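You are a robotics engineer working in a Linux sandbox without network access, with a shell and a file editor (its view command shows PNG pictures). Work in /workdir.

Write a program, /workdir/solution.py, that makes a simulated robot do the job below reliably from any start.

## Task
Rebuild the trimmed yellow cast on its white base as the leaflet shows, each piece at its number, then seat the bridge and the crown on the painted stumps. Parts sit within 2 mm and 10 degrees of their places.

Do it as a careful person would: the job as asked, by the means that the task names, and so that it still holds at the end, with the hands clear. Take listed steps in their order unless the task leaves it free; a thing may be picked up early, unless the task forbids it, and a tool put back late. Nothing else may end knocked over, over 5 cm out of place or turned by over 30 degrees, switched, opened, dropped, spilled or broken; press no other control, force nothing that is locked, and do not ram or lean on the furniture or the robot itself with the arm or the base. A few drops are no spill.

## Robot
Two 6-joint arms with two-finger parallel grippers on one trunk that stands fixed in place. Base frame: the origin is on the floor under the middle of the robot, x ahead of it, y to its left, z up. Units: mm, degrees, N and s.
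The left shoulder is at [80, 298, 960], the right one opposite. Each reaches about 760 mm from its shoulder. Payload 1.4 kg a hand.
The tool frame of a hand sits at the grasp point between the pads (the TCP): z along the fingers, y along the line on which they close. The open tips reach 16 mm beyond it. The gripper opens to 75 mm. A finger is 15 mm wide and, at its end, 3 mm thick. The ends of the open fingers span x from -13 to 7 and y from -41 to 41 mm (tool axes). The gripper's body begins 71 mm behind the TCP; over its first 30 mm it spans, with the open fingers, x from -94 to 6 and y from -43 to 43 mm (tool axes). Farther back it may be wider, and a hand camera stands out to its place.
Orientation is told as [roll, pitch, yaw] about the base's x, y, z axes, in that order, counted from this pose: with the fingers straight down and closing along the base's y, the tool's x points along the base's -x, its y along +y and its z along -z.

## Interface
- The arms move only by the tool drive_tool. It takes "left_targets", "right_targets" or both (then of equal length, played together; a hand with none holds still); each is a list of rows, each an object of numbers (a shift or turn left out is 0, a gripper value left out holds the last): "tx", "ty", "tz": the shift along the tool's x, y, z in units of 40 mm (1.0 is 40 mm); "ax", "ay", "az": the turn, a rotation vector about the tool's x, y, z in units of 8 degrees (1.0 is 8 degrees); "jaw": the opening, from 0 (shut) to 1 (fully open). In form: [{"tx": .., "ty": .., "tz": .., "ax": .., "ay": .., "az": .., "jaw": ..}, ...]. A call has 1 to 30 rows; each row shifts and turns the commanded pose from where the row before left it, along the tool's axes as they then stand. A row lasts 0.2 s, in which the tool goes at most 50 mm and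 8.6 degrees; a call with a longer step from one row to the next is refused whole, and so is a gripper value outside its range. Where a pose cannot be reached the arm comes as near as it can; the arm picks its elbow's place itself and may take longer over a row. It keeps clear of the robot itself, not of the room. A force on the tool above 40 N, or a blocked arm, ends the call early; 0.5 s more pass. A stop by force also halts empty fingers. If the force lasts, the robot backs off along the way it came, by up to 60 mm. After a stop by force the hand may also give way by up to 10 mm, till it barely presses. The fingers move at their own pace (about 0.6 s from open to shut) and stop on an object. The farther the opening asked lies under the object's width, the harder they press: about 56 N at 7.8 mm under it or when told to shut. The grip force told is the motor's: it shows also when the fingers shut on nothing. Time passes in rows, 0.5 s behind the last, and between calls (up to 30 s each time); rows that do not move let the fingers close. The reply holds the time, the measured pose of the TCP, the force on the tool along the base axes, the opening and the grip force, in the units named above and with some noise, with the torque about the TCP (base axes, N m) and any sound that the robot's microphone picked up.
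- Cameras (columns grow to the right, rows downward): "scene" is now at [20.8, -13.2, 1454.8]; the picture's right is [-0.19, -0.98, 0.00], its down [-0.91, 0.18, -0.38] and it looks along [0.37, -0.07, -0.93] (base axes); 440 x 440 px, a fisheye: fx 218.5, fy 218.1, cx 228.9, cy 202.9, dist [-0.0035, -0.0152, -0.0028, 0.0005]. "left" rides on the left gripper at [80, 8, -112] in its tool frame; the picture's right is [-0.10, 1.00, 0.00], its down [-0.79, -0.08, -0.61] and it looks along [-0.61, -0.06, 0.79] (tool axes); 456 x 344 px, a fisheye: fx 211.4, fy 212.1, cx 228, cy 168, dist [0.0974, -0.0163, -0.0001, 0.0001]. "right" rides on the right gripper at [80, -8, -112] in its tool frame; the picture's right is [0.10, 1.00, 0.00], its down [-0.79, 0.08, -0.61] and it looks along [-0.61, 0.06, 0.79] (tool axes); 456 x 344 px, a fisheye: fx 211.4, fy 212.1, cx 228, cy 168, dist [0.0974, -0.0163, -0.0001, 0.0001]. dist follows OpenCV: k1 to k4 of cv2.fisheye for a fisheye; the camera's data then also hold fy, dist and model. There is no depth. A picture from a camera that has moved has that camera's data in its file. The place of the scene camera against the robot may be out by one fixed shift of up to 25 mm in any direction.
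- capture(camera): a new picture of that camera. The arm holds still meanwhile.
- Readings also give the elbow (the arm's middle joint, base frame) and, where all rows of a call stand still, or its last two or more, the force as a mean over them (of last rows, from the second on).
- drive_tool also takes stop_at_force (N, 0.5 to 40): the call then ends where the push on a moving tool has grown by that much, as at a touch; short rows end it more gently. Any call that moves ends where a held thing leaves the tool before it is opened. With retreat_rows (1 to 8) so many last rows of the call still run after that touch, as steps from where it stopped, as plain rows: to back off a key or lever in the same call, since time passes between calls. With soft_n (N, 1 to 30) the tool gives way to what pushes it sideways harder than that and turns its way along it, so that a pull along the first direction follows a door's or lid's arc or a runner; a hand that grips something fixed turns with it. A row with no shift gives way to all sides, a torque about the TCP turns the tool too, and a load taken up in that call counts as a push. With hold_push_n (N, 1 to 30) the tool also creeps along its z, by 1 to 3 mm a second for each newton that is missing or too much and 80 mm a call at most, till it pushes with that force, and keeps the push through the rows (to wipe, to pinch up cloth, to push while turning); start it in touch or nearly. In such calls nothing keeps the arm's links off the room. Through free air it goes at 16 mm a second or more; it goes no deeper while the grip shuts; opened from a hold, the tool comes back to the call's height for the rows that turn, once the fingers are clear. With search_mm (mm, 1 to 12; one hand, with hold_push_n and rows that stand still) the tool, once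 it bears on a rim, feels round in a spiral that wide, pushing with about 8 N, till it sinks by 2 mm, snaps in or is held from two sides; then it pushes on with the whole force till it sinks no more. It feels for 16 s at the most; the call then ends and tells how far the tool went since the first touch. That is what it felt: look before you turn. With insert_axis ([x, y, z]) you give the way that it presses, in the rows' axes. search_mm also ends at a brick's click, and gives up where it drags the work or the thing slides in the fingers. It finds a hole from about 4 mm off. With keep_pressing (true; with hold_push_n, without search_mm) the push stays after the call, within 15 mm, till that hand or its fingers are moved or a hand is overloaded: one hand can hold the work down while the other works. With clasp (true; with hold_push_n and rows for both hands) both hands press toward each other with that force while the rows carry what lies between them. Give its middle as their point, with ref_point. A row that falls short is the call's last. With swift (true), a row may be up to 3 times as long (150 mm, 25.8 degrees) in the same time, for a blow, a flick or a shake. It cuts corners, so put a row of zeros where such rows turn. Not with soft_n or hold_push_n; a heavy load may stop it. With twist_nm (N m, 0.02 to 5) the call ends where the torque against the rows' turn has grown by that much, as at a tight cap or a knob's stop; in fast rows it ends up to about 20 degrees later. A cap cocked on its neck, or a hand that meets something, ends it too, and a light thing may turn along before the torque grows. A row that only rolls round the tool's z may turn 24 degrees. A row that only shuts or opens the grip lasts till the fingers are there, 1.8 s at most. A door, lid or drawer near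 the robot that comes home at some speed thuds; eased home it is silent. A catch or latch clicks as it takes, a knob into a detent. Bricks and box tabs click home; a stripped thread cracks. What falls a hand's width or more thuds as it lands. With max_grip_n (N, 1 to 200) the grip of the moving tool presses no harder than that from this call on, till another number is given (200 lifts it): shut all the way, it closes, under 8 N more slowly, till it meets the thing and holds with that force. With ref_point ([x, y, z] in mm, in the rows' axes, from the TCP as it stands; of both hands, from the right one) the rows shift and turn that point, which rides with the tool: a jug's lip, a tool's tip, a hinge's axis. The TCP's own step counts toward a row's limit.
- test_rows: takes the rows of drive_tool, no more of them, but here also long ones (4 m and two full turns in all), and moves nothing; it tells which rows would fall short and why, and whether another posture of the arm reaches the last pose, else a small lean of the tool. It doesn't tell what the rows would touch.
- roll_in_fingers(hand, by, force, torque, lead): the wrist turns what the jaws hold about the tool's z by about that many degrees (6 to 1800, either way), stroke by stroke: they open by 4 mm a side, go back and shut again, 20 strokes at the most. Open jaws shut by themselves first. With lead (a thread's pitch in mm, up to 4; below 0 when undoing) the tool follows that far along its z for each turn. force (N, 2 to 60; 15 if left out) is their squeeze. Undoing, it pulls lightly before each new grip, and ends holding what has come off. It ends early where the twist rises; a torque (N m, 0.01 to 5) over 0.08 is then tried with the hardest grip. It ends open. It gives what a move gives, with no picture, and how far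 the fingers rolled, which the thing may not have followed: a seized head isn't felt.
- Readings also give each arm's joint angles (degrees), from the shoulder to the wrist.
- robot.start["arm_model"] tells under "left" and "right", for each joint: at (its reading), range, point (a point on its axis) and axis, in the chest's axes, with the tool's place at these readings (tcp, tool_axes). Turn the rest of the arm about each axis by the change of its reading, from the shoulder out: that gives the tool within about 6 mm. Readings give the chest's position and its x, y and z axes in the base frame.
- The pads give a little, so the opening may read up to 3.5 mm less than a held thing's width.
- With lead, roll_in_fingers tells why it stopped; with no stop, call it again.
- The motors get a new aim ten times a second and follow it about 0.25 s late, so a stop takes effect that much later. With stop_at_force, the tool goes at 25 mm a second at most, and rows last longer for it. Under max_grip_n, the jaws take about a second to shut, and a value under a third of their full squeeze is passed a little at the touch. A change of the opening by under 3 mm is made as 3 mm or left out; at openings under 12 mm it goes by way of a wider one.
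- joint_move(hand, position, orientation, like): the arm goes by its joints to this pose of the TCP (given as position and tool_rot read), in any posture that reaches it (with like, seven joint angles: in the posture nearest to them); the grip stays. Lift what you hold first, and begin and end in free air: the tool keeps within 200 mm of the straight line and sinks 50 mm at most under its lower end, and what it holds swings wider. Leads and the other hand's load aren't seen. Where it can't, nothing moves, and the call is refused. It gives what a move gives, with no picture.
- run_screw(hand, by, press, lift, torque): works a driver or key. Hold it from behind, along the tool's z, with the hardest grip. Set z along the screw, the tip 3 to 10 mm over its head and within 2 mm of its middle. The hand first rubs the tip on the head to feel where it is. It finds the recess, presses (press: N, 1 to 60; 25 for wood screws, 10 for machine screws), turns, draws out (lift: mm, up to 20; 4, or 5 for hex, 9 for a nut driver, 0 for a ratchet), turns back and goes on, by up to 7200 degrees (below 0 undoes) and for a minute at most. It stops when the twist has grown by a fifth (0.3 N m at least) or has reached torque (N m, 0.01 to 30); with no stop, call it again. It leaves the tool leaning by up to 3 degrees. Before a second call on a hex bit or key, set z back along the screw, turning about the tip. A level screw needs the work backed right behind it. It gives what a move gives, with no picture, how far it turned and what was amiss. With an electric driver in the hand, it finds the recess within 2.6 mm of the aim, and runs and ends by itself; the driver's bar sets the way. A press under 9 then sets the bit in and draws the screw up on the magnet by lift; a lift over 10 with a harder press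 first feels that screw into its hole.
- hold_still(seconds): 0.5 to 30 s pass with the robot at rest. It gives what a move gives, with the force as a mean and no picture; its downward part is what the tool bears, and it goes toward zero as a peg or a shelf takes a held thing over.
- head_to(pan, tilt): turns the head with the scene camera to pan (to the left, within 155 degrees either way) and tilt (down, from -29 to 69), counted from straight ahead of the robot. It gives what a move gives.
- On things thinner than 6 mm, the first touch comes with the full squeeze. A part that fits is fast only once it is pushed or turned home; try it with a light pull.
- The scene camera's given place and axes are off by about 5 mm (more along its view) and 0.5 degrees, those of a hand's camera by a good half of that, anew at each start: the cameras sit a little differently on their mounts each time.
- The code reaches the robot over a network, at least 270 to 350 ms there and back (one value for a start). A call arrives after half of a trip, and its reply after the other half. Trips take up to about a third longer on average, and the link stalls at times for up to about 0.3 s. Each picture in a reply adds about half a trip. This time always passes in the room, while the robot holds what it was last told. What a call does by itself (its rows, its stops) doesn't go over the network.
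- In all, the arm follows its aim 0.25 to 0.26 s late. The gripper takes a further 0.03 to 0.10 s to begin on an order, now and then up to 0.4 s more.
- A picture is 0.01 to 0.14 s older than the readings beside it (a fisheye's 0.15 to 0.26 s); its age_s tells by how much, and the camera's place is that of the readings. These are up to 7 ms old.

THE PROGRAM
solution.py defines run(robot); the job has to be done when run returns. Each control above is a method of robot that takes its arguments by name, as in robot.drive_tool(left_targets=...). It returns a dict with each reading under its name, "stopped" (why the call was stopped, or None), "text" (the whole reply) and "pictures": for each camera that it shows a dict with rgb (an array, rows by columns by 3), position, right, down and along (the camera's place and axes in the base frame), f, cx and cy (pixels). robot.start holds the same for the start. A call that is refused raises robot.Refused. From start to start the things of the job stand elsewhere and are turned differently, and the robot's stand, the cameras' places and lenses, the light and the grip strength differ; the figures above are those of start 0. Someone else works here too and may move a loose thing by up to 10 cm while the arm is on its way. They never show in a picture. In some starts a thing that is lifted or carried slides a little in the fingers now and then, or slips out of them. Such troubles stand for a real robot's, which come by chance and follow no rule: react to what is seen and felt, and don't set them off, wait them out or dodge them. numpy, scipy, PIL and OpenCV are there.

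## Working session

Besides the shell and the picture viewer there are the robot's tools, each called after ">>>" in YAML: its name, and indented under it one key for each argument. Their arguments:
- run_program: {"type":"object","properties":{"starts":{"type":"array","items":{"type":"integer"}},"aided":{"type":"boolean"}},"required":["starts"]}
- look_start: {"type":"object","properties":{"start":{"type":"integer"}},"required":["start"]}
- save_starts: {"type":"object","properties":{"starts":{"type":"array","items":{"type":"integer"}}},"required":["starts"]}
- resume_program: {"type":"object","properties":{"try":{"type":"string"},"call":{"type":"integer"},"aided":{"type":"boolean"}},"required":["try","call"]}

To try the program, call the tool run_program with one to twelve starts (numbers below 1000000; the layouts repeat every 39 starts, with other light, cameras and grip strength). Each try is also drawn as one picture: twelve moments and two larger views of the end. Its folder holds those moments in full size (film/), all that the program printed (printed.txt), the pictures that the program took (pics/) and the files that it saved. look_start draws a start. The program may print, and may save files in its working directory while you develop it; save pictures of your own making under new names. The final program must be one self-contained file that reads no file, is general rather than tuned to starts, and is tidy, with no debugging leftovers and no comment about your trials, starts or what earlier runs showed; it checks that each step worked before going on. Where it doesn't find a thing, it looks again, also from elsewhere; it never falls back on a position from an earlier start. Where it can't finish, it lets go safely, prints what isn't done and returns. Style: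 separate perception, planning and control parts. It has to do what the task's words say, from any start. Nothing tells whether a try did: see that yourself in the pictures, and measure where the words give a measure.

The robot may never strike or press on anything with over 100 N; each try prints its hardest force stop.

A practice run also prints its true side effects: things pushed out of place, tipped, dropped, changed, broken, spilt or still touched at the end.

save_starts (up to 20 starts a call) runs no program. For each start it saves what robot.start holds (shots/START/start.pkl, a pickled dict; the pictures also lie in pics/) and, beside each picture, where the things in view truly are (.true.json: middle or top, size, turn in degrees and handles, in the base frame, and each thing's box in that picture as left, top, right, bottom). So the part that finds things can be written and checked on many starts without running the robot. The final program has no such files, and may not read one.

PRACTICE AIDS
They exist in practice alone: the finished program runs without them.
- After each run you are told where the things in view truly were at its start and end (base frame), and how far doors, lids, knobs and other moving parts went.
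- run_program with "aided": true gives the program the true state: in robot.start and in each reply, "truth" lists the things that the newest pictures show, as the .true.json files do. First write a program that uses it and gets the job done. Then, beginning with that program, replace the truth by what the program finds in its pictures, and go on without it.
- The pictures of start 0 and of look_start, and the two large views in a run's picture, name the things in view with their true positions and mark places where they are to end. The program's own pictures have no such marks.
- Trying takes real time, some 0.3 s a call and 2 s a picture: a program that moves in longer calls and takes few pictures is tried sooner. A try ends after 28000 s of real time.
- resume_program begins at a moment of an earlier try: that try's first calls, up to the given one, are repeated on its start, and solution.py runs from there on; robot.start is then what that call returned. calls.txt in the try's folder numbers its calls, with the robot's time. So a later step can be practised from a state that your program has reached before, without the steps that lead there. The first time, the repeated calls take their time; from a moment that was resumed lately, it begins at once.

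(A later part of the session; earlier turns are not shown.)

```bash
cd /workdir && cat src/75_handling.py
```

```text
# ======================================================================================
# Control: picking parts up, putting them down and seating them.
# ======================================================================================

@dataclass
class Hold:
    """A part in a hand: the grip that was meant, its pose in the tool's frame, and the opening that was read on it."""
    arm: Arm
    find: Find
    grip: Grips
    pose: np.ndarray
    opening: float
    doubt: float

    @property
    def part(self):
        return self.find.part

    @property
    def square_pose(self):
        return squared(self.pose, self.grip.poses)

    @property
    def load(self):
        return apply(self.pose, self.part.hull)

    @property
    def foot(self):
        """The middle of the part's lower end, in the tool's frame."""
        return apply(self.pose, (0, 0, -self.part.foot))

    def tool_for(self, pose):
        return pose @ inverse(self.pose)


class Aim:
    """How far a held part's foot may truly be from where it is seen, given where it came to bear.

    Places are in the seat's frame, with z the height over being home. The sight of the foot errs
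    mostly along the line of sight, and a little to the near side; a landing beside the hole tells
    by how much, unless it is on a neighbour. Now and then the part has also slid unseen.
    """

    def __init__(self, hold, seated, sight):
        part = hold.part
        self.entry, self.window = part.entry, 1.0 if part.foot else 0.75
        points = np.vstack([part.shape.points, apply(inverse(hold.pose), finger_points(hold.opening + 1))])
        perches = landing_heights(part, seated, points, level_grid((0, 0), 10, 0.5, 0)) - part.entry
        self.perches = perches, ndimage.maximum_filter(perches, 5)
        random, count = np.random.default_rng(0), 12000
        errors = random.normal(size=(count, 1)) * hold.doubt * sight + random.normal(size=(count, 3)) * (0.5, 0.5, 0.4)
        kind = random.random((count, 1))
        slides = random.normal((0, 0, -1.5), (1.2, 0.6, 2.0), (count, 3))
        self.errors = 1.3 * sight + errors * np.where(kind < 0.2, 2.0, 1.0) + slides * (kind > 0.9)
        self.belief = np.ones(count) / count
        self.lead = np.zeros(2)

    @property
    def place(self):
        """Where the foot had best be seen as it meets the hole."""
        marks = np.arange(-6, 6.1, 0.2)
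        chances = ndimage.gaussian_filter(np.histogram2d(*-self.errors[:, :2].T, marks, weights=self.belief)[0], 3)
        cell = np.unravel_index(chances.argmax(), chances.shape)
        return np.r_[marks[list(cell)] + 0.1, self.entry - self.belief @ self.errors[:, 2]]

    def weigh(self, seen):
        """The belief after the foot was seen to bear somewhere."""
        true = seen + self.errors
        over = np.exp(-(np.linalg.norm(true[:, :2], axis=1) / (self.window + 0.15)) ** 4)
        height = true[:, 2] - self.entry
        perch, most = (ndimage.map_coordinates(perches, (true[:, :2].T + 10) / 0.5, order=1, mode="nearest") for perches in self.perches)
        on_top = np.exp(-2 * (height - perch) ** 2) / 2.5 + np.exp(-2 * (height - np.clip(height, 0, most)) ** 2) / (2.5 + 2 * most)
        sunk = ((height < 0) & (true[:, 2] > -0.8)) / (self.entry + 0.8)
        belief = self.belief * (over * (0.75 * sunk + 0.25 * on_top) + (1 - over) * (0.8 * on_top + 0.02 * sunk)
                                + 0.02 * (height > 0) + 1e-4)
        return belief / belief.sum()

    def height(self, seen):
        """How high over its home the part likely is."""
        return seen[2] + self.weigh(seen) @ self.errors[:, 2]

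    def well_in(self, seen):
        """Whether the part is likely so far in that it can be let go."""
        true = seen + self.errors
        return self.weigh(seen) @ ((np.linalg.norm(true[:, :2], axis=1) < self.window + 0.8) & (true[:, 2] < 0.65 * self.entry)) > 0.65

    def missed(self, seen, aimed):
        self.lead = np.clip(0.8 * self.lead + 0.3 * np.clip(aimed[:2] - seen[:2], -2, 2), -2, 2)
        self.belief = self.weigh(seen)


class Handler(Workplace):
    GRIP_FORCE = 25.0

    def __init__(self, robot):
        super().__init__(robot)
        self.hold = None
        self.cast_in_doubt = False

    def clear_view(self, arm, find, older=None):
        """A view of a loose part. Where something may be in the way, an older view serves, or else one from higher up."""
        for _ in range(3 * (find.floor is not None)):
            eye = arm.calibration.camera(arm.joints)[:3, 3]
            if self.room.hidden(lowest_seen(find.part, find.pose, find.floor), eye, find.part) < 3:
                break
            if older is not None:
                return older
            arm.rise(15)
        return replace(self.view(arm, find.part), shaded=True)

    def sight(self, view, find, across, up, yaw=2.0, toppled=False):
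        """Fits a loose part that may be off by those spreads, or even have toppled, to a view.

        Returns its find, and its pose as this very view has it.
        """
        if find.floor is None:
            base = self.base_in(view, self.room.base, (find.part.shape, find.pose), 3.5)
            return find, base @ inverse(self.room.base) @ find.pose
        view = self.with_cast(view)
        options = []
        for reach in (0, 3 + 2 * across, 18):
            patch = Patch(find.seen_in(view), find.part.material, middle_of(np.vstack(find.lumps())), reach)
            options.append(refit(find, [view], [patch], across, up, 0.4, 0.3 if find.part is CROWN else yaw))
            seen, fit = max(options, key=lambda item: item[0].score - 0.008 * np.sum((item[0].middle - find.middle) ** 2) / across ** 2)
            if reach and seen.score > 0.8 and fit.support > 0.45:
                break
        shot(self.active, view, 'sight', [(find.part, fit.pose)], score=seen.score, support=fit.support, d=change_between(find.pose, fit.pose), guess=find, first=yaw>2) #DEV
        if seen.score < 0.55 or fit.support < (0.2 if seen.score > 0.8 else 0.35) or (toppled and lies_otherwise(seen, view)):
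            self.room.lose(find.part, find.pose)
            raise Trouble("the %s is not where it was" % find.part.name)
        self.room.loose[find.part] = seen
        return seen, turned_to(fit.pose, seen.pose, find.part.middle)

    def feel_floor(self, arm, find, tool, width):
        """Touches down beside a part with the open fingers, if there is room, to learn the height of what bears it."""
        if find.floor is None:
            return None
        drop = tip_heights(tool, width) - find.floor
        tool = lifted(tool, -drop)
        body, tips = self.room.clearance(lifted(tool, 4), width + PICK_PLAY, find.part)
        roomy = body > 11 and tips > 1 and arm.kinematics.margin(arm.calibration.joints_for(tool)) > 2
        if not ((roomy or drop < 3) and arm.lower(tool)):
            return None
        off = tip_heights(arm.tool, width) - find.floor + 0.3
        if off > 8:
            self.room.lose(find.part, find.pose)
            raise Trouble("the fingers do not get down beside the %s" % find.part.name)
        return off

    def pick(self, find, arm, grip):
        """Takes a part with a grip and lifts it clear."""
        part, tool = find.part, find.pose @ grip.poses
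        rise = hover_rise(tool, part, find.pose)
        arm.jaw = (grip.widths + PICK_PLAY) / FULL_OPENING
        self.travel(arm, arm.calibration.joints_for(lifted(tool, rise)))
        arm.reset_command()
        view = self.clear_view(arm, find)
        planned, (find, pose) = find, self.sight(view, find, 5, 2.5, 5.0)
        if np.any(np.greater(separation(planned.pose, find.pose), (12, 15))):
            raise Trouble("the %s has been moved" % part.name)

        def goal():
            tool = pose @ grip.poses
            tool = turned_to(tool, arm.tool, PAD_MIDDLE) if separation(tool, arm.tool)[1] < 3.5 else tool
            return tool if find.floor is None else lifted(tool, max(0, find.floor + 0.6 - tip_heights(tool, grip.widths)))

        for _ in range(3):
            arm.slide(lifted(goal(), rise - 10))
            view = self.clear_view(arm, find, view)
            _, pose = self.sight(view, find, 2.5, 2.0)
            if np.linalg.norm(arm.miss(goal(), PAD_MIDDLE)[:2]) < 3:
                break
        off = self.feel_floor(arm, find, goal(), grip.widths)
        if off is not None:
            find = find.on_floor(find.floor + off, pose, view.camera[:3, 3])
            view = self.clear_view(arm, find, view)
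            find, pose = self.sight(view, find, 3, 0.5)
        arm.slide(goal(), 5)
        closing = unit(arm.tool[:3, 1] * [1, 1, 0])
        axes = np.array([closing, np.cross(closing, (0, 0, 1)), (0, 0, 1)])
        allowed = np.array([2.0, 1.4, 1.2] if part in PIECES and lean(find.pose) < 1 else [2.0, 1.2, 0.8])
        for tries in range(9):
            view = self.clear_view(arm, find, view)
            _, pose = self.sight(view, find, *((2.5, 2.0) if off is None else (1.5, 0.6)))
            miss = arm.miss(goal(), PAD_MIDDLE)
            excess = np.abs(axes @ miss[:3] / allowed).max()
            if excess < 1 + 0.15 * tries or tries == 8:
                break
            arm.nudge(miss, PAD_MIDDLE, (1, 1, 1.5, 0.25, 0.25, 0.25))
        if excess > 2.2:
            raise Trouble("the fingers do not get to the %s" % part.name)
        before = arm.tool #DEV
        self.room.lose(part, find.pose)
        self.cast_in_doubt |= find.floor is None or find.floor > BENCH + 40
        for force, rows, excess in ((5.0, 7, 5.0), (self.GRIP_FORCE, 3, 4.0 if grip.rough else 1.5)):
            light = arm.opening #DEV
            arm.set_fingers(0, rows, max_grip_n=force)
            if not (2 if grip.rough else grip.widths - 4) < arm.opening < grip.widths + excess:
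                say('miss', part.name, 'w', round(grip.widths, 1), light, arm.opening, force) #DEV
                raise Trouble("the fingers do not hold the %s as meant" % part.name)
        say('pick', part.name, arm.hand, 'R' * grip.rough, 'tilt', round(np.degrees(np.arcsin(tool[2, 0]))), 'off', off and round(off, 1), 'tries', tries, (axes@miss[:3]).round(1), 'w', round(grip.widths, 1), light, arm.opening, 'F', arm.reply[arm.hand + '_grip_force'], 'sc %.2f' % find.score, 'sank', fmt(change_between(before, arm.tool))[:3]) #DEV
        self.hold = Hold(arm, find, grip, squared(inverse(arm.tool) @ pose, grip.poses), arm.opening, 2.5 if off is None else 1.2)
        arm.rise(13, 4)
        arm.rise(24 - 10 * (not find.racked))
        self.hold.pose = self.watch_hold(self.view(arm))

    def watch_hold(self, view, cast=None):
        """Checks the held part in a view. Returns its pose in the tool's frame."""
        hold = self.hold
        if hold.arm.opening < hold.opening - 3.5:
            raise Trouble("the %s has left the fingers" % hold.part.name)
        if hold.grip.rough:
            return hold.pose
        bodies = [] if cast is None else [(cast_shape(tuple(self.room.seated)), cast)]
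        local = in_frame(replace(view, shaded=True), hold.arm.tool, bodies)
        fit, score, slid = track_held(local, hold.part, hold.pose, -hold.arm.tool[2, :3])
        shot(hold.arm, view, 'held', [(hold.part, hold.arm.tool @ fit.pose)], cast=cast, seated=list(self.room.seated), score=score, support=fit.support, held=hold.pose, d=change_between(hold.pose, fit.pose)) #DEV
        if slid:
            say('slid', fmt(change_between(hold.pose, fit.pose))) #DEV
            hold.pose, hold.doubt = fit.pose, 2.5
        return fit.pose

    def let_go(self, play):
        """Eases the grip off so that nothing is flung, opens the fingers by some play, and draws them up."""
        hold, self.hold = self.hold, None
        hold.arm.relax()
        hold.arm.set_fingers(0, 5, max_grip_n=2)
        note(kind='eased', was=hold.opening, now=hold.arm.opening, force=hold.arm.reply[hold.arm.hand + '_grip_force']) #DEV
        hold.arm.set_fingers(hold.opening + 2.5, 4)
        hold.arm.set_fingers(hold.opening + 1 + play, max_grip_n=self.GRIP_FORCE)
        hold.arm.rise(hover_rise(hold.arm.tool, hold.part, hold.arm.tool @ hold.pose))

    def put_down(self, pose):
        """Sets the held part on the bench at a pose, and takes the hand's weight off it before letting go."""
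        hold, arm = self.hold, self.hold.arm
        rest, pose = pose, poised(hold.part, pose)
        self.travel(arm, arm.calibration.joints_for(lifted(hold.tool_for(pose), 28)), hold.load)
        arm.reset_command()
        self.watch_hold(self.view(arm))
        hold.pose = hold.square_pose
        arm.slide(lifted(hold.tool_for(pose), 7))
        if not arm.lower(hold.tool_for(shift(*(arm.tool @ hold.pose - pose)[:2, 3], 0) @ pose)):
            raise Trouble("the %s does not meet the bench" % hold.part.name)
        point = hold.load[apply(arm.tool, hold.load)[:, 2].argmin()]
        free = lifted(turned_to(arm.tool, hold.tool_for(pose), point), 1.3)
        for tries in range(6):
            miss = arm.miss(free, point)
            if abs(miss[2]) < 0.9 + 0.1 * tries and np.linalg.norm(miss[3:5]) < 0.6 + 0.1 * tries:
                break
            arm.nudge(miss, point, (0.1, 0.1, 1, 1, 1, 0.1))
        reached = arm.tool @ hold.pose
        say('put', round(lean(pose)), pose[2, :2].round(1), tries, fmt(change_between(pose, arm.tool @ hold.pose)), miss[2].round(1)) #DEV
        self.let_go(PICK_PLAY - 2)
        if all(rest[2, :3] @ other[2, :3] < 0.9999 for other in hold.part.rests):
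            return self.room.lose(hold.part, reached)
        find = self.room.loose[hold.part] = Find(hold.part, rest).moved_to(reached)
        self.room.map_heights()
        self.sight(self.clear_view(arm, find), find, 3, 2.5, 5.0, toppled=True)

    def base_in(self, view, guess, body, play):
        """The base's pose as a view has it, in which one more body may hide it."""
        fit = follow_base(in_frame(view, np.eye(4), [body]), guess, self.room.seated, play)
        note(kind='base', support=fit.support, evidence=fit.evidence, d=change_between(guess, fit.pose)) #DEV
        if fit.support < 0.5:
            shot(self.active, view, 'lost', [], cast=guess, seated=list(self.room.seated), support=fit.support) #DEV
            raise BaseMoved("the base is not where it was")
        return fit.pose

    def watch_seat(self, base, play=2.5):
        """Looks at the held part and the base. Returns the base's pose as this view has it, and the part's in the tool."""
        hold, view = self.hold, self.view(self.hold.arm)
        base = self.base_in(view, base, (hold.part.shape, hold.arm.tool @ hold.pose), play)
        return base, self.watch_hold(view, base)

    def approach_seat(self, beside):
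        """Brings the held part to just over a place beside its seat. Returns what watch_seat does."""
        hold, arm, part = self.hold, self.hold.arm, self.hold.part
        hover = Planner.SEAT_HOVER + part.foot - part.seat[2, 3]
        over = self.room.base @ part.seat @ shift(*beside, hover)
        self.travel(arm, arm.calibration.joints_for(hold.tool_for(over)), hold.load)
        arm.reset_command()
        base, held = self.watch_seat(self.room.base, 4.0)
        if separation(base, self.room.base)[0] > 6:
            self.room.base = shift(*base[:2, 3], BENCH + BASE_HEIGHT) @ turn("z", heading(base))
        for height in (part.entry + 13, part.entry + 4):
            for _ in range(3):
                before, goal = hold.pose, part.seat @ shift(*beside, height)
                arm.slide(base @ goal @ inverse(held), 6)
                base, held = self.watch_seat(base)
                miss = arm.miss(base @ goal @ inverse(held), hold.foot)
                if np.linalg.norm(miss[:2]) < 3 and np.linalg.norm(miss[3:]) < 2.5 and hold.pose is before:
                    break
        return base, held

    def insert(self):
        """Touches the held part down beside its seat, pecks it in and presses it home."""
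        hold, arm, part = self.hold, self.hold.arm, self.hold.part
        beside = landing_beside(part, self.room.seated)
        base, held = self.approach_seat(beside)

        def seen():
            return apply(inverse(base @ part.seat) @ arm.tool @ held, (0, 0, -part.foot)) + [0, 0, part.foot]

        sight = unit((inverse(base @ part.seat) @ arm.tool)[:3, :3] @ (hold.foot - arm.calibration.mount[:3, 3]))
        aim, aimed, bearing, pose = Aim(hold, self.room.seated, sight), np.r_[beside, part.entry], False, hold.pose
        line = '' #DEV
        first = base
        for _ in range(12):
            if np.any(np.greater(separation(first, base), 5)):
                break
            arm.peck(arm.miss(base @ part.seat @ shift(*aimed + [*aim.lead, 0]) @ inverse(held), hold.foot), hold.foot, bearing)
            base, held = self.watch_seat(base)
            if hold.pose is not pose:
                aim, pose = Aim(hold, self.room.seated, sight), hold.pose
            bearing = True
            line += ' %s' % seen().round(1) #DEV
            if np.linalg.norm(seen()[:2]) > 12:
                break
            if aim.height(seen()) < part.entry - 1.0:
                for force in (6, 11, 16):
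                    before = seen()[2]
                    arm.press(force, hold.foot)
                    base, held = self.watch_seat(base)
                    line += ' P%s' % seen().round(1) #DEV
                    if force > 6 and (aim.height(seen()) < 0.8 or before - seen()[2] < 0.4):
                        break
                if aim.well_in(seen()):
                    say('in', line, 'aim', aim.place.round(1), 'h %.1f' % aim.height(seen()), fmt(to_twist(inverse(base @ part.seat) @ arm.tool @ held))[3:]) #DEV
                    return self.let_go(RELEASE_PLAY - 1)
                aim.missed(seen(), seen())
                arm.relax()
                arm.rise(aim.place[2] + 3 - seen()[2], 4)
                base, held = self.watch_seat(base)
                bearing = False
            else:
                aim.missed(seen(), aimed)
            aimed = aim.place
        say('out', line) #DEV
        raise Stuck("the %s does not go in" % part.name)

    def side_view(self, part, others=()):
        """A near, low view of a part's seat, from another side than the other views."""
        seat = self.room.base @ part.seat
        point = apply(seat, (0, 0, 4))
        sides = [unit(view.camera[:3, 3] - point) for view in others]
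        view = self.close_view(point, lambda d: 2 * np.abs(d[..., 2] - 0.5) + 0.7 * np.maximum(0.7 + d @ seat[:3, 1], 0)
                               + 3 * np.maximum(-0.55 - d @ seat[:3, 0], 0) * (part in PIECES[1:])
                               + sum(2 * np.maximum(d @ side - 0.5, 0) for side in sides))
        if view is None:
            raise Trouble("no arm can look at the seat of the %s" % part.name)
        return view

    def push_home(self, part):
        """Presses on top of a part in its seat with the shut fingers."""
        room, corners = self.room, part.shape.corners
        top = np.r_[0, 0, corners[np.linalg.norm(corners[:, :2], axis=1) < 6, 2].max()]
        tools = upright_tool(*(a.ravel() for a in np.meshgrid(np.arange(0, 360, 15), np.arange(-40, 21, 8))))
        points = np.c_[np.clip(-40 * tools[:, 2, 0], -5, 6), np.zeros(len(tools)), np.full(len(tools), 16.0)]
        tools[:, :3, 3] = apply(room.base @ part.seat, top) - np.einsum("nij,nj->ni", tools[:, :3, :3], points)
        costs = reach_costs([arm.calibration for arm in self.arms], tools, (0, 25)) + 2 * (1 + tools[:, 2, 2])
        add_crowding(room, part, costs, tools, np.zeros(len(tools)), -0.5, 2.5)
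        index, best = np.unravel_index(costs.argmin(), costs.shape)
        if not np.isfinite(costs[index, best]):
            raise Trouble("no hand can press on the %s" % part.name)
        arm, tool, base = self.arms[index], inverse(room.base) @ tools[best], room.base
        arm.jaw = 0.0
        self.travel(arm, arm.calibration.joints_for(lifted(base @ tool, 25)))
        arm.reset_command()
        for height in (12, 7):
            base = follow_base(self.view(arm), base, set_in_order(room.seated + [part]), 3).pose
            arm.slide(lifted(base @ tool, height))
        if arm.lower(base @ tool):
            arm.press(12, points[best], 0.6)
            arm.relax()
        arm.rise(25)

    def check_seat(self, part):
        """Makes sure that a part sits right, pressing it home if it is high; else it counts as loose again."""
        room, views, pushes = self.room, [], 0
        while True:
            views.append(self.side_view(part, views))
            offset, score = fit_seated(views, room.base, part, room.seated)
            shot(self.active, views[-1], 'check', [(part, room.base @ part.seat @ offset)], cast=room.base, seated=list(room.seated), score=score, d=to_twist(offset)) #DEV
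            say('check', fmt(to_twist(offset))[2:], round(score, 2)) #DEV
            if sits_right(offset, score) or (pushes and sits_right(offset, score, 1.8, least=0.75)):
                room.seated = set_in_order(room.seated + [part])
                return
            if len(views) > 1:
                if not sits_right(offset, score, part.entry - 1, 15, 0.68) or pushes == 2:
                    break
                self.push_home(part)
                views, pushes = [], pushes + 1
        room.seated = [other for other in room.seated if other is not part]
        room.lose(part, room.base @ part.seat)
        if sits_right(offset, score, np.inf, 180):
            room.loose[part] = Find(part, room.base @ part.seat @ offset, floor=None)
```

```bash
cd /workdir && cat src/70_job.py src/80_run.py
```

```text
# ======================================================================================
# Control: getting to know the bench.
# ======================================================================================

class Workplace:
    """The two arms and what is known of the bench. One arm works while the other is parked."""

    READY = np.array([0.0, -12, 112, 72, 90, 0])
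    PARKED = np.array([0.0, -38, 91, 42, 90, 0])

    def __init__(self, robot):
        self.robot = robot
        self.arms = [Arm(robot, hand) for hand in ("left", "right")]
        self.room = Room()
        self.active = None

    def travel(self, arm, goal, load=None):
        if self.active not in (None, arm):
            self.park(self.active)
        self.active = arm
        opening = arm.jaw * FULL_OPENING if load is None else arm.opening
        waypoints = route(arm.calibration, self.room, arm.joints, goal, opening, load)
        if waypoints is None:
            legs = [route(arm.calibration, self.room, *ends, opening, load) for ends in ((arm.joints, self.READY), (self.READY, goal))]
            note(kind='noway',state=pickle.dumps((arm.calibration,self.room,arm.joints,goal,opening,load))) if len([e for e in LOG if e['kind']=='noway'])<2 else 0; say('via ready') #DEV
            if any(leg is None for leg in legs):
                raise Trouble("no clear way for the %s arm" % arm.hand)
            waypoints = np.vstack(legs)
        arm.glide(waypoints, 42 if load is None else 24, rest=2)

    def park(self, arm):
        self.travel(arm, self.PARKED)
        self.active = None

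    def view(self, arm, ignore=None, steadiness=(1e-3, 1e-3)):
        """Takes a picture with a hand's camera; the fingers and the loose parts, but for one, may hide things in it."""
        picture = arm.look()
        parts = [(part.shape, find.pose) for part, find in self.room.loose.items() if part is not ignore]
        return View(picture, picture.camera, [(fingers(arm.opening), arm.tool)] + parts, information(*steadiness))

    def with_cast(self, view):
        """That view, with the base and what sits on it as one more body that hides things."""
        return in_frame(view, np.eye(4), [(cast_shape(tuple(self.room.seated)), self.room.base)])

    def overview(self):
        """Parks the arms, and finds the base and the leaflet roughly with the head's camera."""
        for arm in self.arms:
            arm.reset_command()
            arm.glide(self.PARKED)
        for pan, tilt in ((0, 58), (20, 50), (-20, 66)):
            self.robot.head_to(pan=pan, tilt=tilt)
            picture = Picture(self.robot.capture(camera="scene")["pictures"]["scene"])
            centre = find_white_disc(picture, (500, 0), (300, 400))
            if centre is not None:
                self.room.base = shift(*centre[:2], BENCH + BASE_HEIGHT)
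                self.room.leaflet = find_leaflet([picture], centre, 300, (-90, 90))
            if self.room.leaflet is not None:
                return
        raise Trouble("the base or the leaflet is not to be seen")

    def calibrate(self):
        """Shows each arm the base, and its own fingers, until their places are known."""
        sightings, pictures = [], []
        for arm in self.arms:
            tried, own, gains = [], [], []
            for _ in range(14):
                seen = sum(s.calibration is arm.calibration for s in sightings)
                arm.jaw = 0.0 if seen > 1 and arm.calibration.fingers else 1.0
                tried.append(calibration_posture(arm.calibration, self.room, arm.jaw * FULL_OPENING, tried, seen > 1))
                self.travel(arm, tried[-1])
                own.append(arm.look())
                if arm.jaw:
                    sight_fingers(arm.calibration, own)
                own[-1].camera = arm.calibration.camera(arm.joints)
                view = View(own[-1], own[-1].camera, [(fingers(arm.opening), arm.tool)])
                fit = find_base(view, self.room.base[:3, 3], 25 if seen else 60)
                if fit is None:
                    continue
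                gains.append(white_gains(view.picture, fit.pose))
                sightings.append(Sighting(arm.calibration, view, fit))
                base, misfit = calibrate(sightings)
                self.room.leaflet = shift(*(base - self.room.base)[:3, 3]) @ self.room.leaflet
                self.room.base = base
                if sum(s.calibration is arm.calibration for s, m in zip(sightings, misfit) if m < 9) >= 7:
                    break
            else:
                raise Trouble("the %s camera does not see the base well" % arm.hand)
            arm.calibration.white = np.median(gains, 0)
            pictures += [(arm, picture.balanced(arm.calibration.white)) for picture in own]
            for owner, picture in pictures:
                picture.camera = owner.calibration.camera(picture.joints)
            leaflet = find_leaflet([p for _, p in pictures], self.room.leaflet[:3, 3], 60, heading(self.room.leaflet) + np.array([-8, 8]))
            if leaflet is not None:
                self.room.leaflet, self.room.leaflet_doubt = leaflet, 8.0 if arm is self.arms[-1] else 15.0
        for _, picture in pictures:
            self.room.survey.add(picture)

    def survey(self, turned=0.0):
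        """Looks over the bench in front of the leaflet with both hands' cameras."""
        middle = apply(inverse(self.room.leaflet), self.room.base[:3, 3])[0]
        targets = [apply(self.room.leaflet, (middle + x, y, 0)) for x, y in ((-170, -260), (-170, -90), (0, -90), (0, -270), (190, -260), (190, -90))]
        for arm in sorted(self.arms, key=lambda arm: arm is not self.active):
            arm.jaw = 0.0
            for target in targets:
                outward = unit((target - arm.kinematics.root) * [1, 1, 0])
                side = unit(apply(turn("z", turned), -0.45 * outward) + [0, 0, 1])
                joints, _ = posture_toward(arm.calibration, self.room, target, (200, 240, 290), lambda sides: -sides @ side, 25)
                if joints is not None:
                    self.travel(arm, joints)
                    self.room.survey.add(arm.look())

    def close_view(self, point, cost):
        """A near view of a point from the side that costs least, or None; cost rates unit vectors toward the camera."""
        options = [(arm, *posture_toward(arm.calibration, self.room, point, (100, 120, 145, 180), cost, 14)) for arm in self.arms]
        arm, joints, _ = min(options, key=lambda option: option[2] + 0.12 * (option[0] is not self.active))
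        if joints is None:
            return None
        arm.jaw = 0.0
        self.travel(arm, joints)
        return self.view(arm, None, (2.5, 1.0))

    def recognise(self, parts, views, point):
        """The likely finds at a point, on whatever may bear a part there; parts known elsewhere are less likely."""
        survey, racks = self.room.survey, self.room.survey.racks()
        on_rack, near_rack = racks[cell_of(point)], cv2.dilate(np.uint8(racks), disc(5))[cell_of(point)]
        bearers = [(True, BENCH + RACK_TOP), (False, BENCH), (False, BENCH + RACK_TOP)] if near_rack else [(False, BENCH)]
        if near_rack and not on_rack:
            bearers[:2] = bearers[1::-1]
        if point[2] > self.room.base[2, 3]:
            bearers = [(False, self.room.base[2, 3])]
        finds = []
        for racked, floor in bearers:
            along = survey.rack_heading(point) if racked else None
            yaws = range(0, 360, 12) if along is None else (along, along + 180)
            finds += [replace(find, score=find.score - 0.1 * (find.part in self.room.loose))
                      for find in identify(parts, views, point, racked, floor, yaws)
                      if find.part is not CROWN or along is None or find.pose[:2, 0] @ turn("z", along)[:2, 0] > 0]
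            if max((find.score for find in finds), default=0) > 1.0:
                break
        return sorted(finds, key=lambda find: -find.score)

    def examine(self, parts, point, least=SURE):
        """Looks at a spot from several sides, until it is plain which of the parts lies there and how.

        A view that belies a good find is set aside once, since something may have been in its way.
        """
        views, sides, finds = [], [], []
        while len(sides) < 4:
            faces = finds[0].unseen_faces(sides) if finds else []
            view = self.close_view(point, lambda d: np.abs(d[..., 2] - 0.65) + sum(np.maximum(d @ side - 0.4, 0) for side in sides)
                                   + (3 * np.maximum(0.7 - np.max([d @ face for face in faces], 0), 0) if faces else 0))
            if view is None:
                break
            self.room.survey.add(view.picture)
            sides.append(unit(view.camera[:3, 3] - point))
            newer = self.recognise(parts, views + [self.with_cast(view)], point)
            note(kind='examine',views=[(np.uint8(np.clip(v.picture.rgb,0,255)),v.camera,v.picture.opening,v.others[0][1]) for v in [view]],point=point,racked=bool(newer) and newer[0].racked,finds=[(f.part.name,f.pose,f.score) for f in newer],count=len(views),parts=[p.name for p in parts]) #DEV
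            if not newer or newer[0].score < least - (0.15 if views else 0.35):
                if finds and finds[0].score > SURE and len(sides) == len(views) + 1:
                    continue
                return None
            views.append(self.with_cast(view))
            finds, point = newer, newer[0].middle
            rivals = [find.score for find in finds if find.part is not finds[0].part or separation(find.pose, finds[0].pose)[1] > 40]
            plain = finds[0].score - max(rivals, default=0) > 0.08
            if len(views) > 1 and (plain if finds[0].part in PIECES else finds[0].racked or (plain and not finds[0].unseen_faces(sides))):
                break
        if not finds or finds[0].score < least:
            return None
        return replace(finds[0], sure=finds[0].score > SURE).turned_like(self.room.last_seen.get(finds[0].part))

    def survey_around(self, point, radius):
        """Looks at the bench around a point from several sides, in place of what was known of it."""
        pictures = []
        for arm in sorted(self.arms, key=lambda arm: arm is not self.active):
            arm.jaw = 0.0
            for _ in range(3):
                sides = [unit(picture.camera[:3, 3] - point) for picture in pictures]
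                joints, _ = posture_toward(arm.calibration, self.room, point, (190, 230, 270), lambda d: (
                    2 * np.abs(d[..., 2] - 0.85) + sum(6 * np.maximum(d @ side - 0.75, 0) for side in sides)), 30)
                if joints is not None and len(pictures) < 5:
                    self.travel(arm, joints)
                    pictures.append(arm.look())
        self.room.survey.forget(point, radius)
        for picture in pictures:
            self.room.survey.add(picture)

    def find_parts(self, middle=np.zeros(3), radius=np.inf, apart=14, least=SURE):
        """Within a radius: keeps the finds that the survey bears out, and examines the spots apart from them for missing parts."""
        def explains(find, material, spot, margin=14):
            reach = np.linalg.norm(apply(find.pose, find.part.hull)[:, :2] - spot[:2], axis=1).min()
            return reach < (margin if material == find.part.material else 1.4 * margin * (material == "porcelain"))

        def within(point, border):
            return np.linalg.norm((point - middle)[:2]) < radius - border

        room = self.room
        spots = [(material, spot) for material in ("yellow", "porcelain") for spot in room.survey.spots(material)
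                 if within(spot, 0) and room.from_rim(spot) > -8 and room.from_leaflet(spot) + room.leaflet_doubt > 8]
        note(kind='spots',spots=list(spots)) #DEV
        for part, find in list(room.loose.items()):
            if within(find.middle, 15) and not any(explains(find, *spot) for spot in spots if spot[0] == part.material):
                room.lose(part, find.pose)
        settled = list(room.seated)
        while spots:
            missing = [part for part in PARTS if part not in room.loose and part not in room.seated]
            spots = [spot for spot in spots if not any(explains(find, *spot, apart) for find in room.loose.values())
                     and any(part.material == spot[0] for part in missing)]
            room.map_heights([spot for _, spot in spots])
            if spots:
                material, spot = spots.pop(0)
                parts = [part for part in PARTS if part.material == material and part not in settled]
                find = self.examine(parts if least == SURE else [part for part in parts if part in missing], spot, least)
                earlier = find and room.loose.get(find.part)
                if earlier and np.linalg.norm(earlier.middle - find.middle) > 20:
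                    settled.append(find.part)
                    spots.append((material, earlier.middle))
                if find and (not earlier or find.part in settled):
                    room.loose[find.part] = find
        room.map_heights()

    def find_cast(self):
        """Finds the base anew, near where it was."""
        room = self.room
        for half, distances in ((40, (150, 190)), (130, (230, 280)), (130, (190, 240))):
            for arm in sorted(self.arms, key=lambda arm: arm is not self.active):
                joints, _ = posture_toward(arm.calibration, room, room.base[:3, 3], distances, lambda sides: -sides[..., 2], 35)
                if joints is not None:
                    self.travel(arm, joints)
                    view = self.view(arm)
                    fit = track_base(view, room.base, room.seated)
                    fit = fit if fit.support > 0.7 else find_base(view, room.base[:3, 3], half, room.seated)
                    if fit is not None:
                        room.base = shift(*fit.pose[:2, 3], BENCH + BASE_HEIGHT) @ turn("z", heading(fit.pose))
                        return
        raise Trouble("the base is not to be seen")

    def look_around(self, point):
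        """Renews what is known of the bench and of the parts around a point."""
        point = np.r_[point[:2], BENCH]
        self.survey_around(point, 135)
        self.find_parts(point, 135)

    def search_base(self, part):
        """Looks for a piece that has come to lie on the base."""
        view = self.close_view(self.room.base[:3, 3], lambda d: -3 * d[..., 2]) if part in PIECES else None
        if view is not None:
            fit = follow_base(view, self.room.base, self.room.seated, 3.5)
            for spot in strays(view, fit.pose if fit.support > 0.3 else self.room.base, self.room.seated):
                find = None if part in self.room.loose else self.examine([part], spot)
                if find:
                    self.room.loose[part] = find
            self.room.map_heights()

    def survey_anew(self, turns):
        say('survey anew') #DEV
        self.room.survey = Survey()
        self.find_cast()
        for turned in turns:
            self.survey(turned)
        self.find_parts()

    def seek(self, part):
        """Looks for a part near where it last was, close by the others, and all over the bench from other sides."""
        last = self.room.last_seen[part][:3, 3] if part in self.room.last_seen else None
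        steps = [] if last is None else [lambda: self.look_around(last)]
        steps.insert(0 if last is not None and self.room.from_rim(last) < 0 else 1, lambda: self.search_base(part))
        steps.append(lambda: self.find_parts(apart=6))
        for turns in ((40, -40), (0, 80, -80)):
            steps += [functools.partial(self.survey_anew, turns), lambda: self.find_parts(apart=4, least=0.68)]
        for step in steps:
            step()
            if part in self.room.loose:
                return self.room.loose[part]
        raise Hopeless("the %s is not to be found" % part.name)


# ======================================================================================
# The job.
# ======================================================================================

class Job(Handler):
    def recover(self, trouble):
        """Draws the working hand clear after a step that went wrong, with its part if it still has it."""
        print("Trouble:", trouble)
        say(); budget() #DEV
        arm, hold = self.active, self.hold
        if arm is not None:
            arm.reset_command()
            if hold is not None and arm.opening < hold.opening - 3.5:
                self.hold = None
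                self.room.lose(hold.part, arm.tool @ hold.pose)
            if self.hold is None and 3 < arm.opening < 45 and arm.jaw == 0:
                arm.set_fingers(arm.opening + 1.7, 4)
                arm.set_fingers(arm.opening + RELEASE_PLAY)
            lowest = apply(arm.tool, PAD_CORNERS if self.hold is None else hold.load)[:, 2].min()
            over_cast = self.room.from_rim(arm.tool[:3, 3]) < 25
            floor, self.cast_in_doubt = BENCH + (BASE_HEIGHT + 33 if over_cast else 48), self.cast_in_doubt or over_cast
            if lowest < floor - 3:
                arm.rise(floor - lowest)
        if isinstance(trouble, BaseMoved):
            self.find_cast()
            self.room.map_heights()

    def persist(self, step, rounds, failure):
        """Takes a step until it works, drawing clear after each trouble."""
        trouble = None
        for _ in range(rounds):
            try:
                if trouble is not None:
                    self.recover(trouble)
                return step(trouble)
            except Hopeless:
                raise
            except (Trouble, self.robot.Refused) as error:
                trouble = error
        raise Hopeless("%s (%s)" % (failure, trouble))

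    def get_ready(self):
        """Finds the base and the leaflet, calibrates the arms and finds the parts."""
        def find_base_and_arms(_):
            if self.active is not None:
                self.park(self.active)
            self.overview()
            self.calibrate()

        def find_parts(_):
            self.survey()
            self.find_parts()

        self.persist(find_base_and_arms, 4, "the base is not found")
        self.persist(find_parts, 3, "the bench cannot be surveyed")

    def planner(self, part, *options):
        return Planner(part, self.room, [arm.calibration for arm in self.arms], *options)

    def carry_on(self, planner, must_stage):
        """Takes the held part to its seat, or to the bench for another grip. Returns whether it went to its seat."""
        hold = self.hold
        state = self.arms.index(hold.arm), hold.square_pose, hold.opening + 1, hold.arm.tool[:3, 3]
        try:
            stage = planner.dropping_place(*state) if hold.grip.rough else planner.destination(*state, must_stage)
        except NoGrip:
            if not planner.give:
                raise
            stage = planner.dropping_place(*state)
        if stage is None:
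            self.insert()
        else:
            planner.staged.append(stage)
            self.put_down(stage)
        return stage is None

    def place(self, part):
        """Takes a part to its seat, changing the grip on the way or beginning again as often as need be.

        It is left for later if one of the parts before it turns out to be missing.
        """
        shunned, staged, failed, give, released = [], [], [], 0.0, False

        def attempt(trouble):
            nonlocal give, released
            if isinstance(trouble, NoGrip):
                give = min(give + 0.7, 2.8)
                if self.hold is None and part in self.room.loose:
                    self.look_around(self.room.loose[part].middle)
            elif not isinstance(trouble, BaseMoved):
                failed.append(self.hold)
            stuck = isinstance(trouble, Stuck) or sum(hold is self.hold for hold in failed) > 1
            for _ in range(7):
                if released:
                    self.check_seat(part)
                    released = False
                    if part not in self.room.seated:
                        raise Trouble("the %s does not sit right" % part.name)
                elif self.cast_in_doubt and self.hold is None:
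                    self.review()
                if self.hold is None and self.missing()[:1] != [part]:
                    return
                find = None if self.hold else self.room.loose.get(part) or self.seek(part)
                planner = self.planner(part, shunned, staged, give)
                if find:
                    index, grip = planner.first_grip(find)
                    shunned.append((index, grip.poses))
                    self.pick(find, self.arms[index], grip)
                released = self.carry_on(planner, stuck and not find)
            raise Trouble("no grip on the %s has led to its seat" % part.name)

        self.persist(attempt, 14, "the %s is not seated" % part.name)

    def missing(self):
        return [part for part in PARTS if part not in self.room.seated]

    def review(self, _=None):
        """Looks over the cast from up to three sides, and checks anew the parts that are in doubt."""
        room = self.room
        for group in ((PIECES[1], PIECES[0], PIECES[2], BRIDGE), (PIECES[3], PIECES[4]), (PIECES[5], PIECES[6], CROWN)):
            parts = set_in_order(set(group) & set(room.seated))
            view = self.side_view(group[0]) if parts else None
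            for part in parts:
                offset, score = fit_seated([view], room.base, part, room.seated)
                say('review', part.name[:5], fmt(to_twist(offset))[2], round(score, 2)) if not sits_right(offset, score) else 0 #DEV
                if not sits_right(offset, score):
                    self.check_seat(part)
        self.cast_in_doubt = False

    def assemble(self):
        """Seats the parts in their order, and looks over the cast when its pieces are in and when all is."""
        for _ in range(3 * len(PARTS)):
            part = self.missing()[0]
            self.place(part)
            checkpoint(str(PARTS.index(part) + 1), self) if part in self.room.seated else 0 #DEV
            if not self.missing() or (part in PIECES and self.missing()[0] not in PIECES):
                self.persist(self.review, 3, "the cast cannot be looked over")
            if not self.missing():
                return
        raise Hopeless("the parts do not stay in place")

    def leave(self, _=None):
        """Puts down what is still held, and parks the arm."""
        if self.hold is not None:
            hold, planner = self.hold, self.planner(self.hold.part, [], [], 2.8)
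            self.put_down(planner.dropping_place(self.arms.index(hold.arm), hold.square_pose, hold.opening + 1, hold.arm.tool[:3, 3]))
        if self.active is not None:
            self.park(self.active)


def run(robot):
    job = Job(robot)
    try:
        job.get_ready()
        job.assemble()
    except Hopeless as trouble:
        print("Given up:", trouble)
    try:
        job.persist(job.leave, 3, "the arm cannot be parked")
    except Hopeless as trouble:
        print("Given up:", trouble)
    missing = [part.name for part in job.missing()]
    print("Not in place: " + ", ".join(missing) if missing else "The cast is rebuilt, with the bridge and the crown on it.")
```

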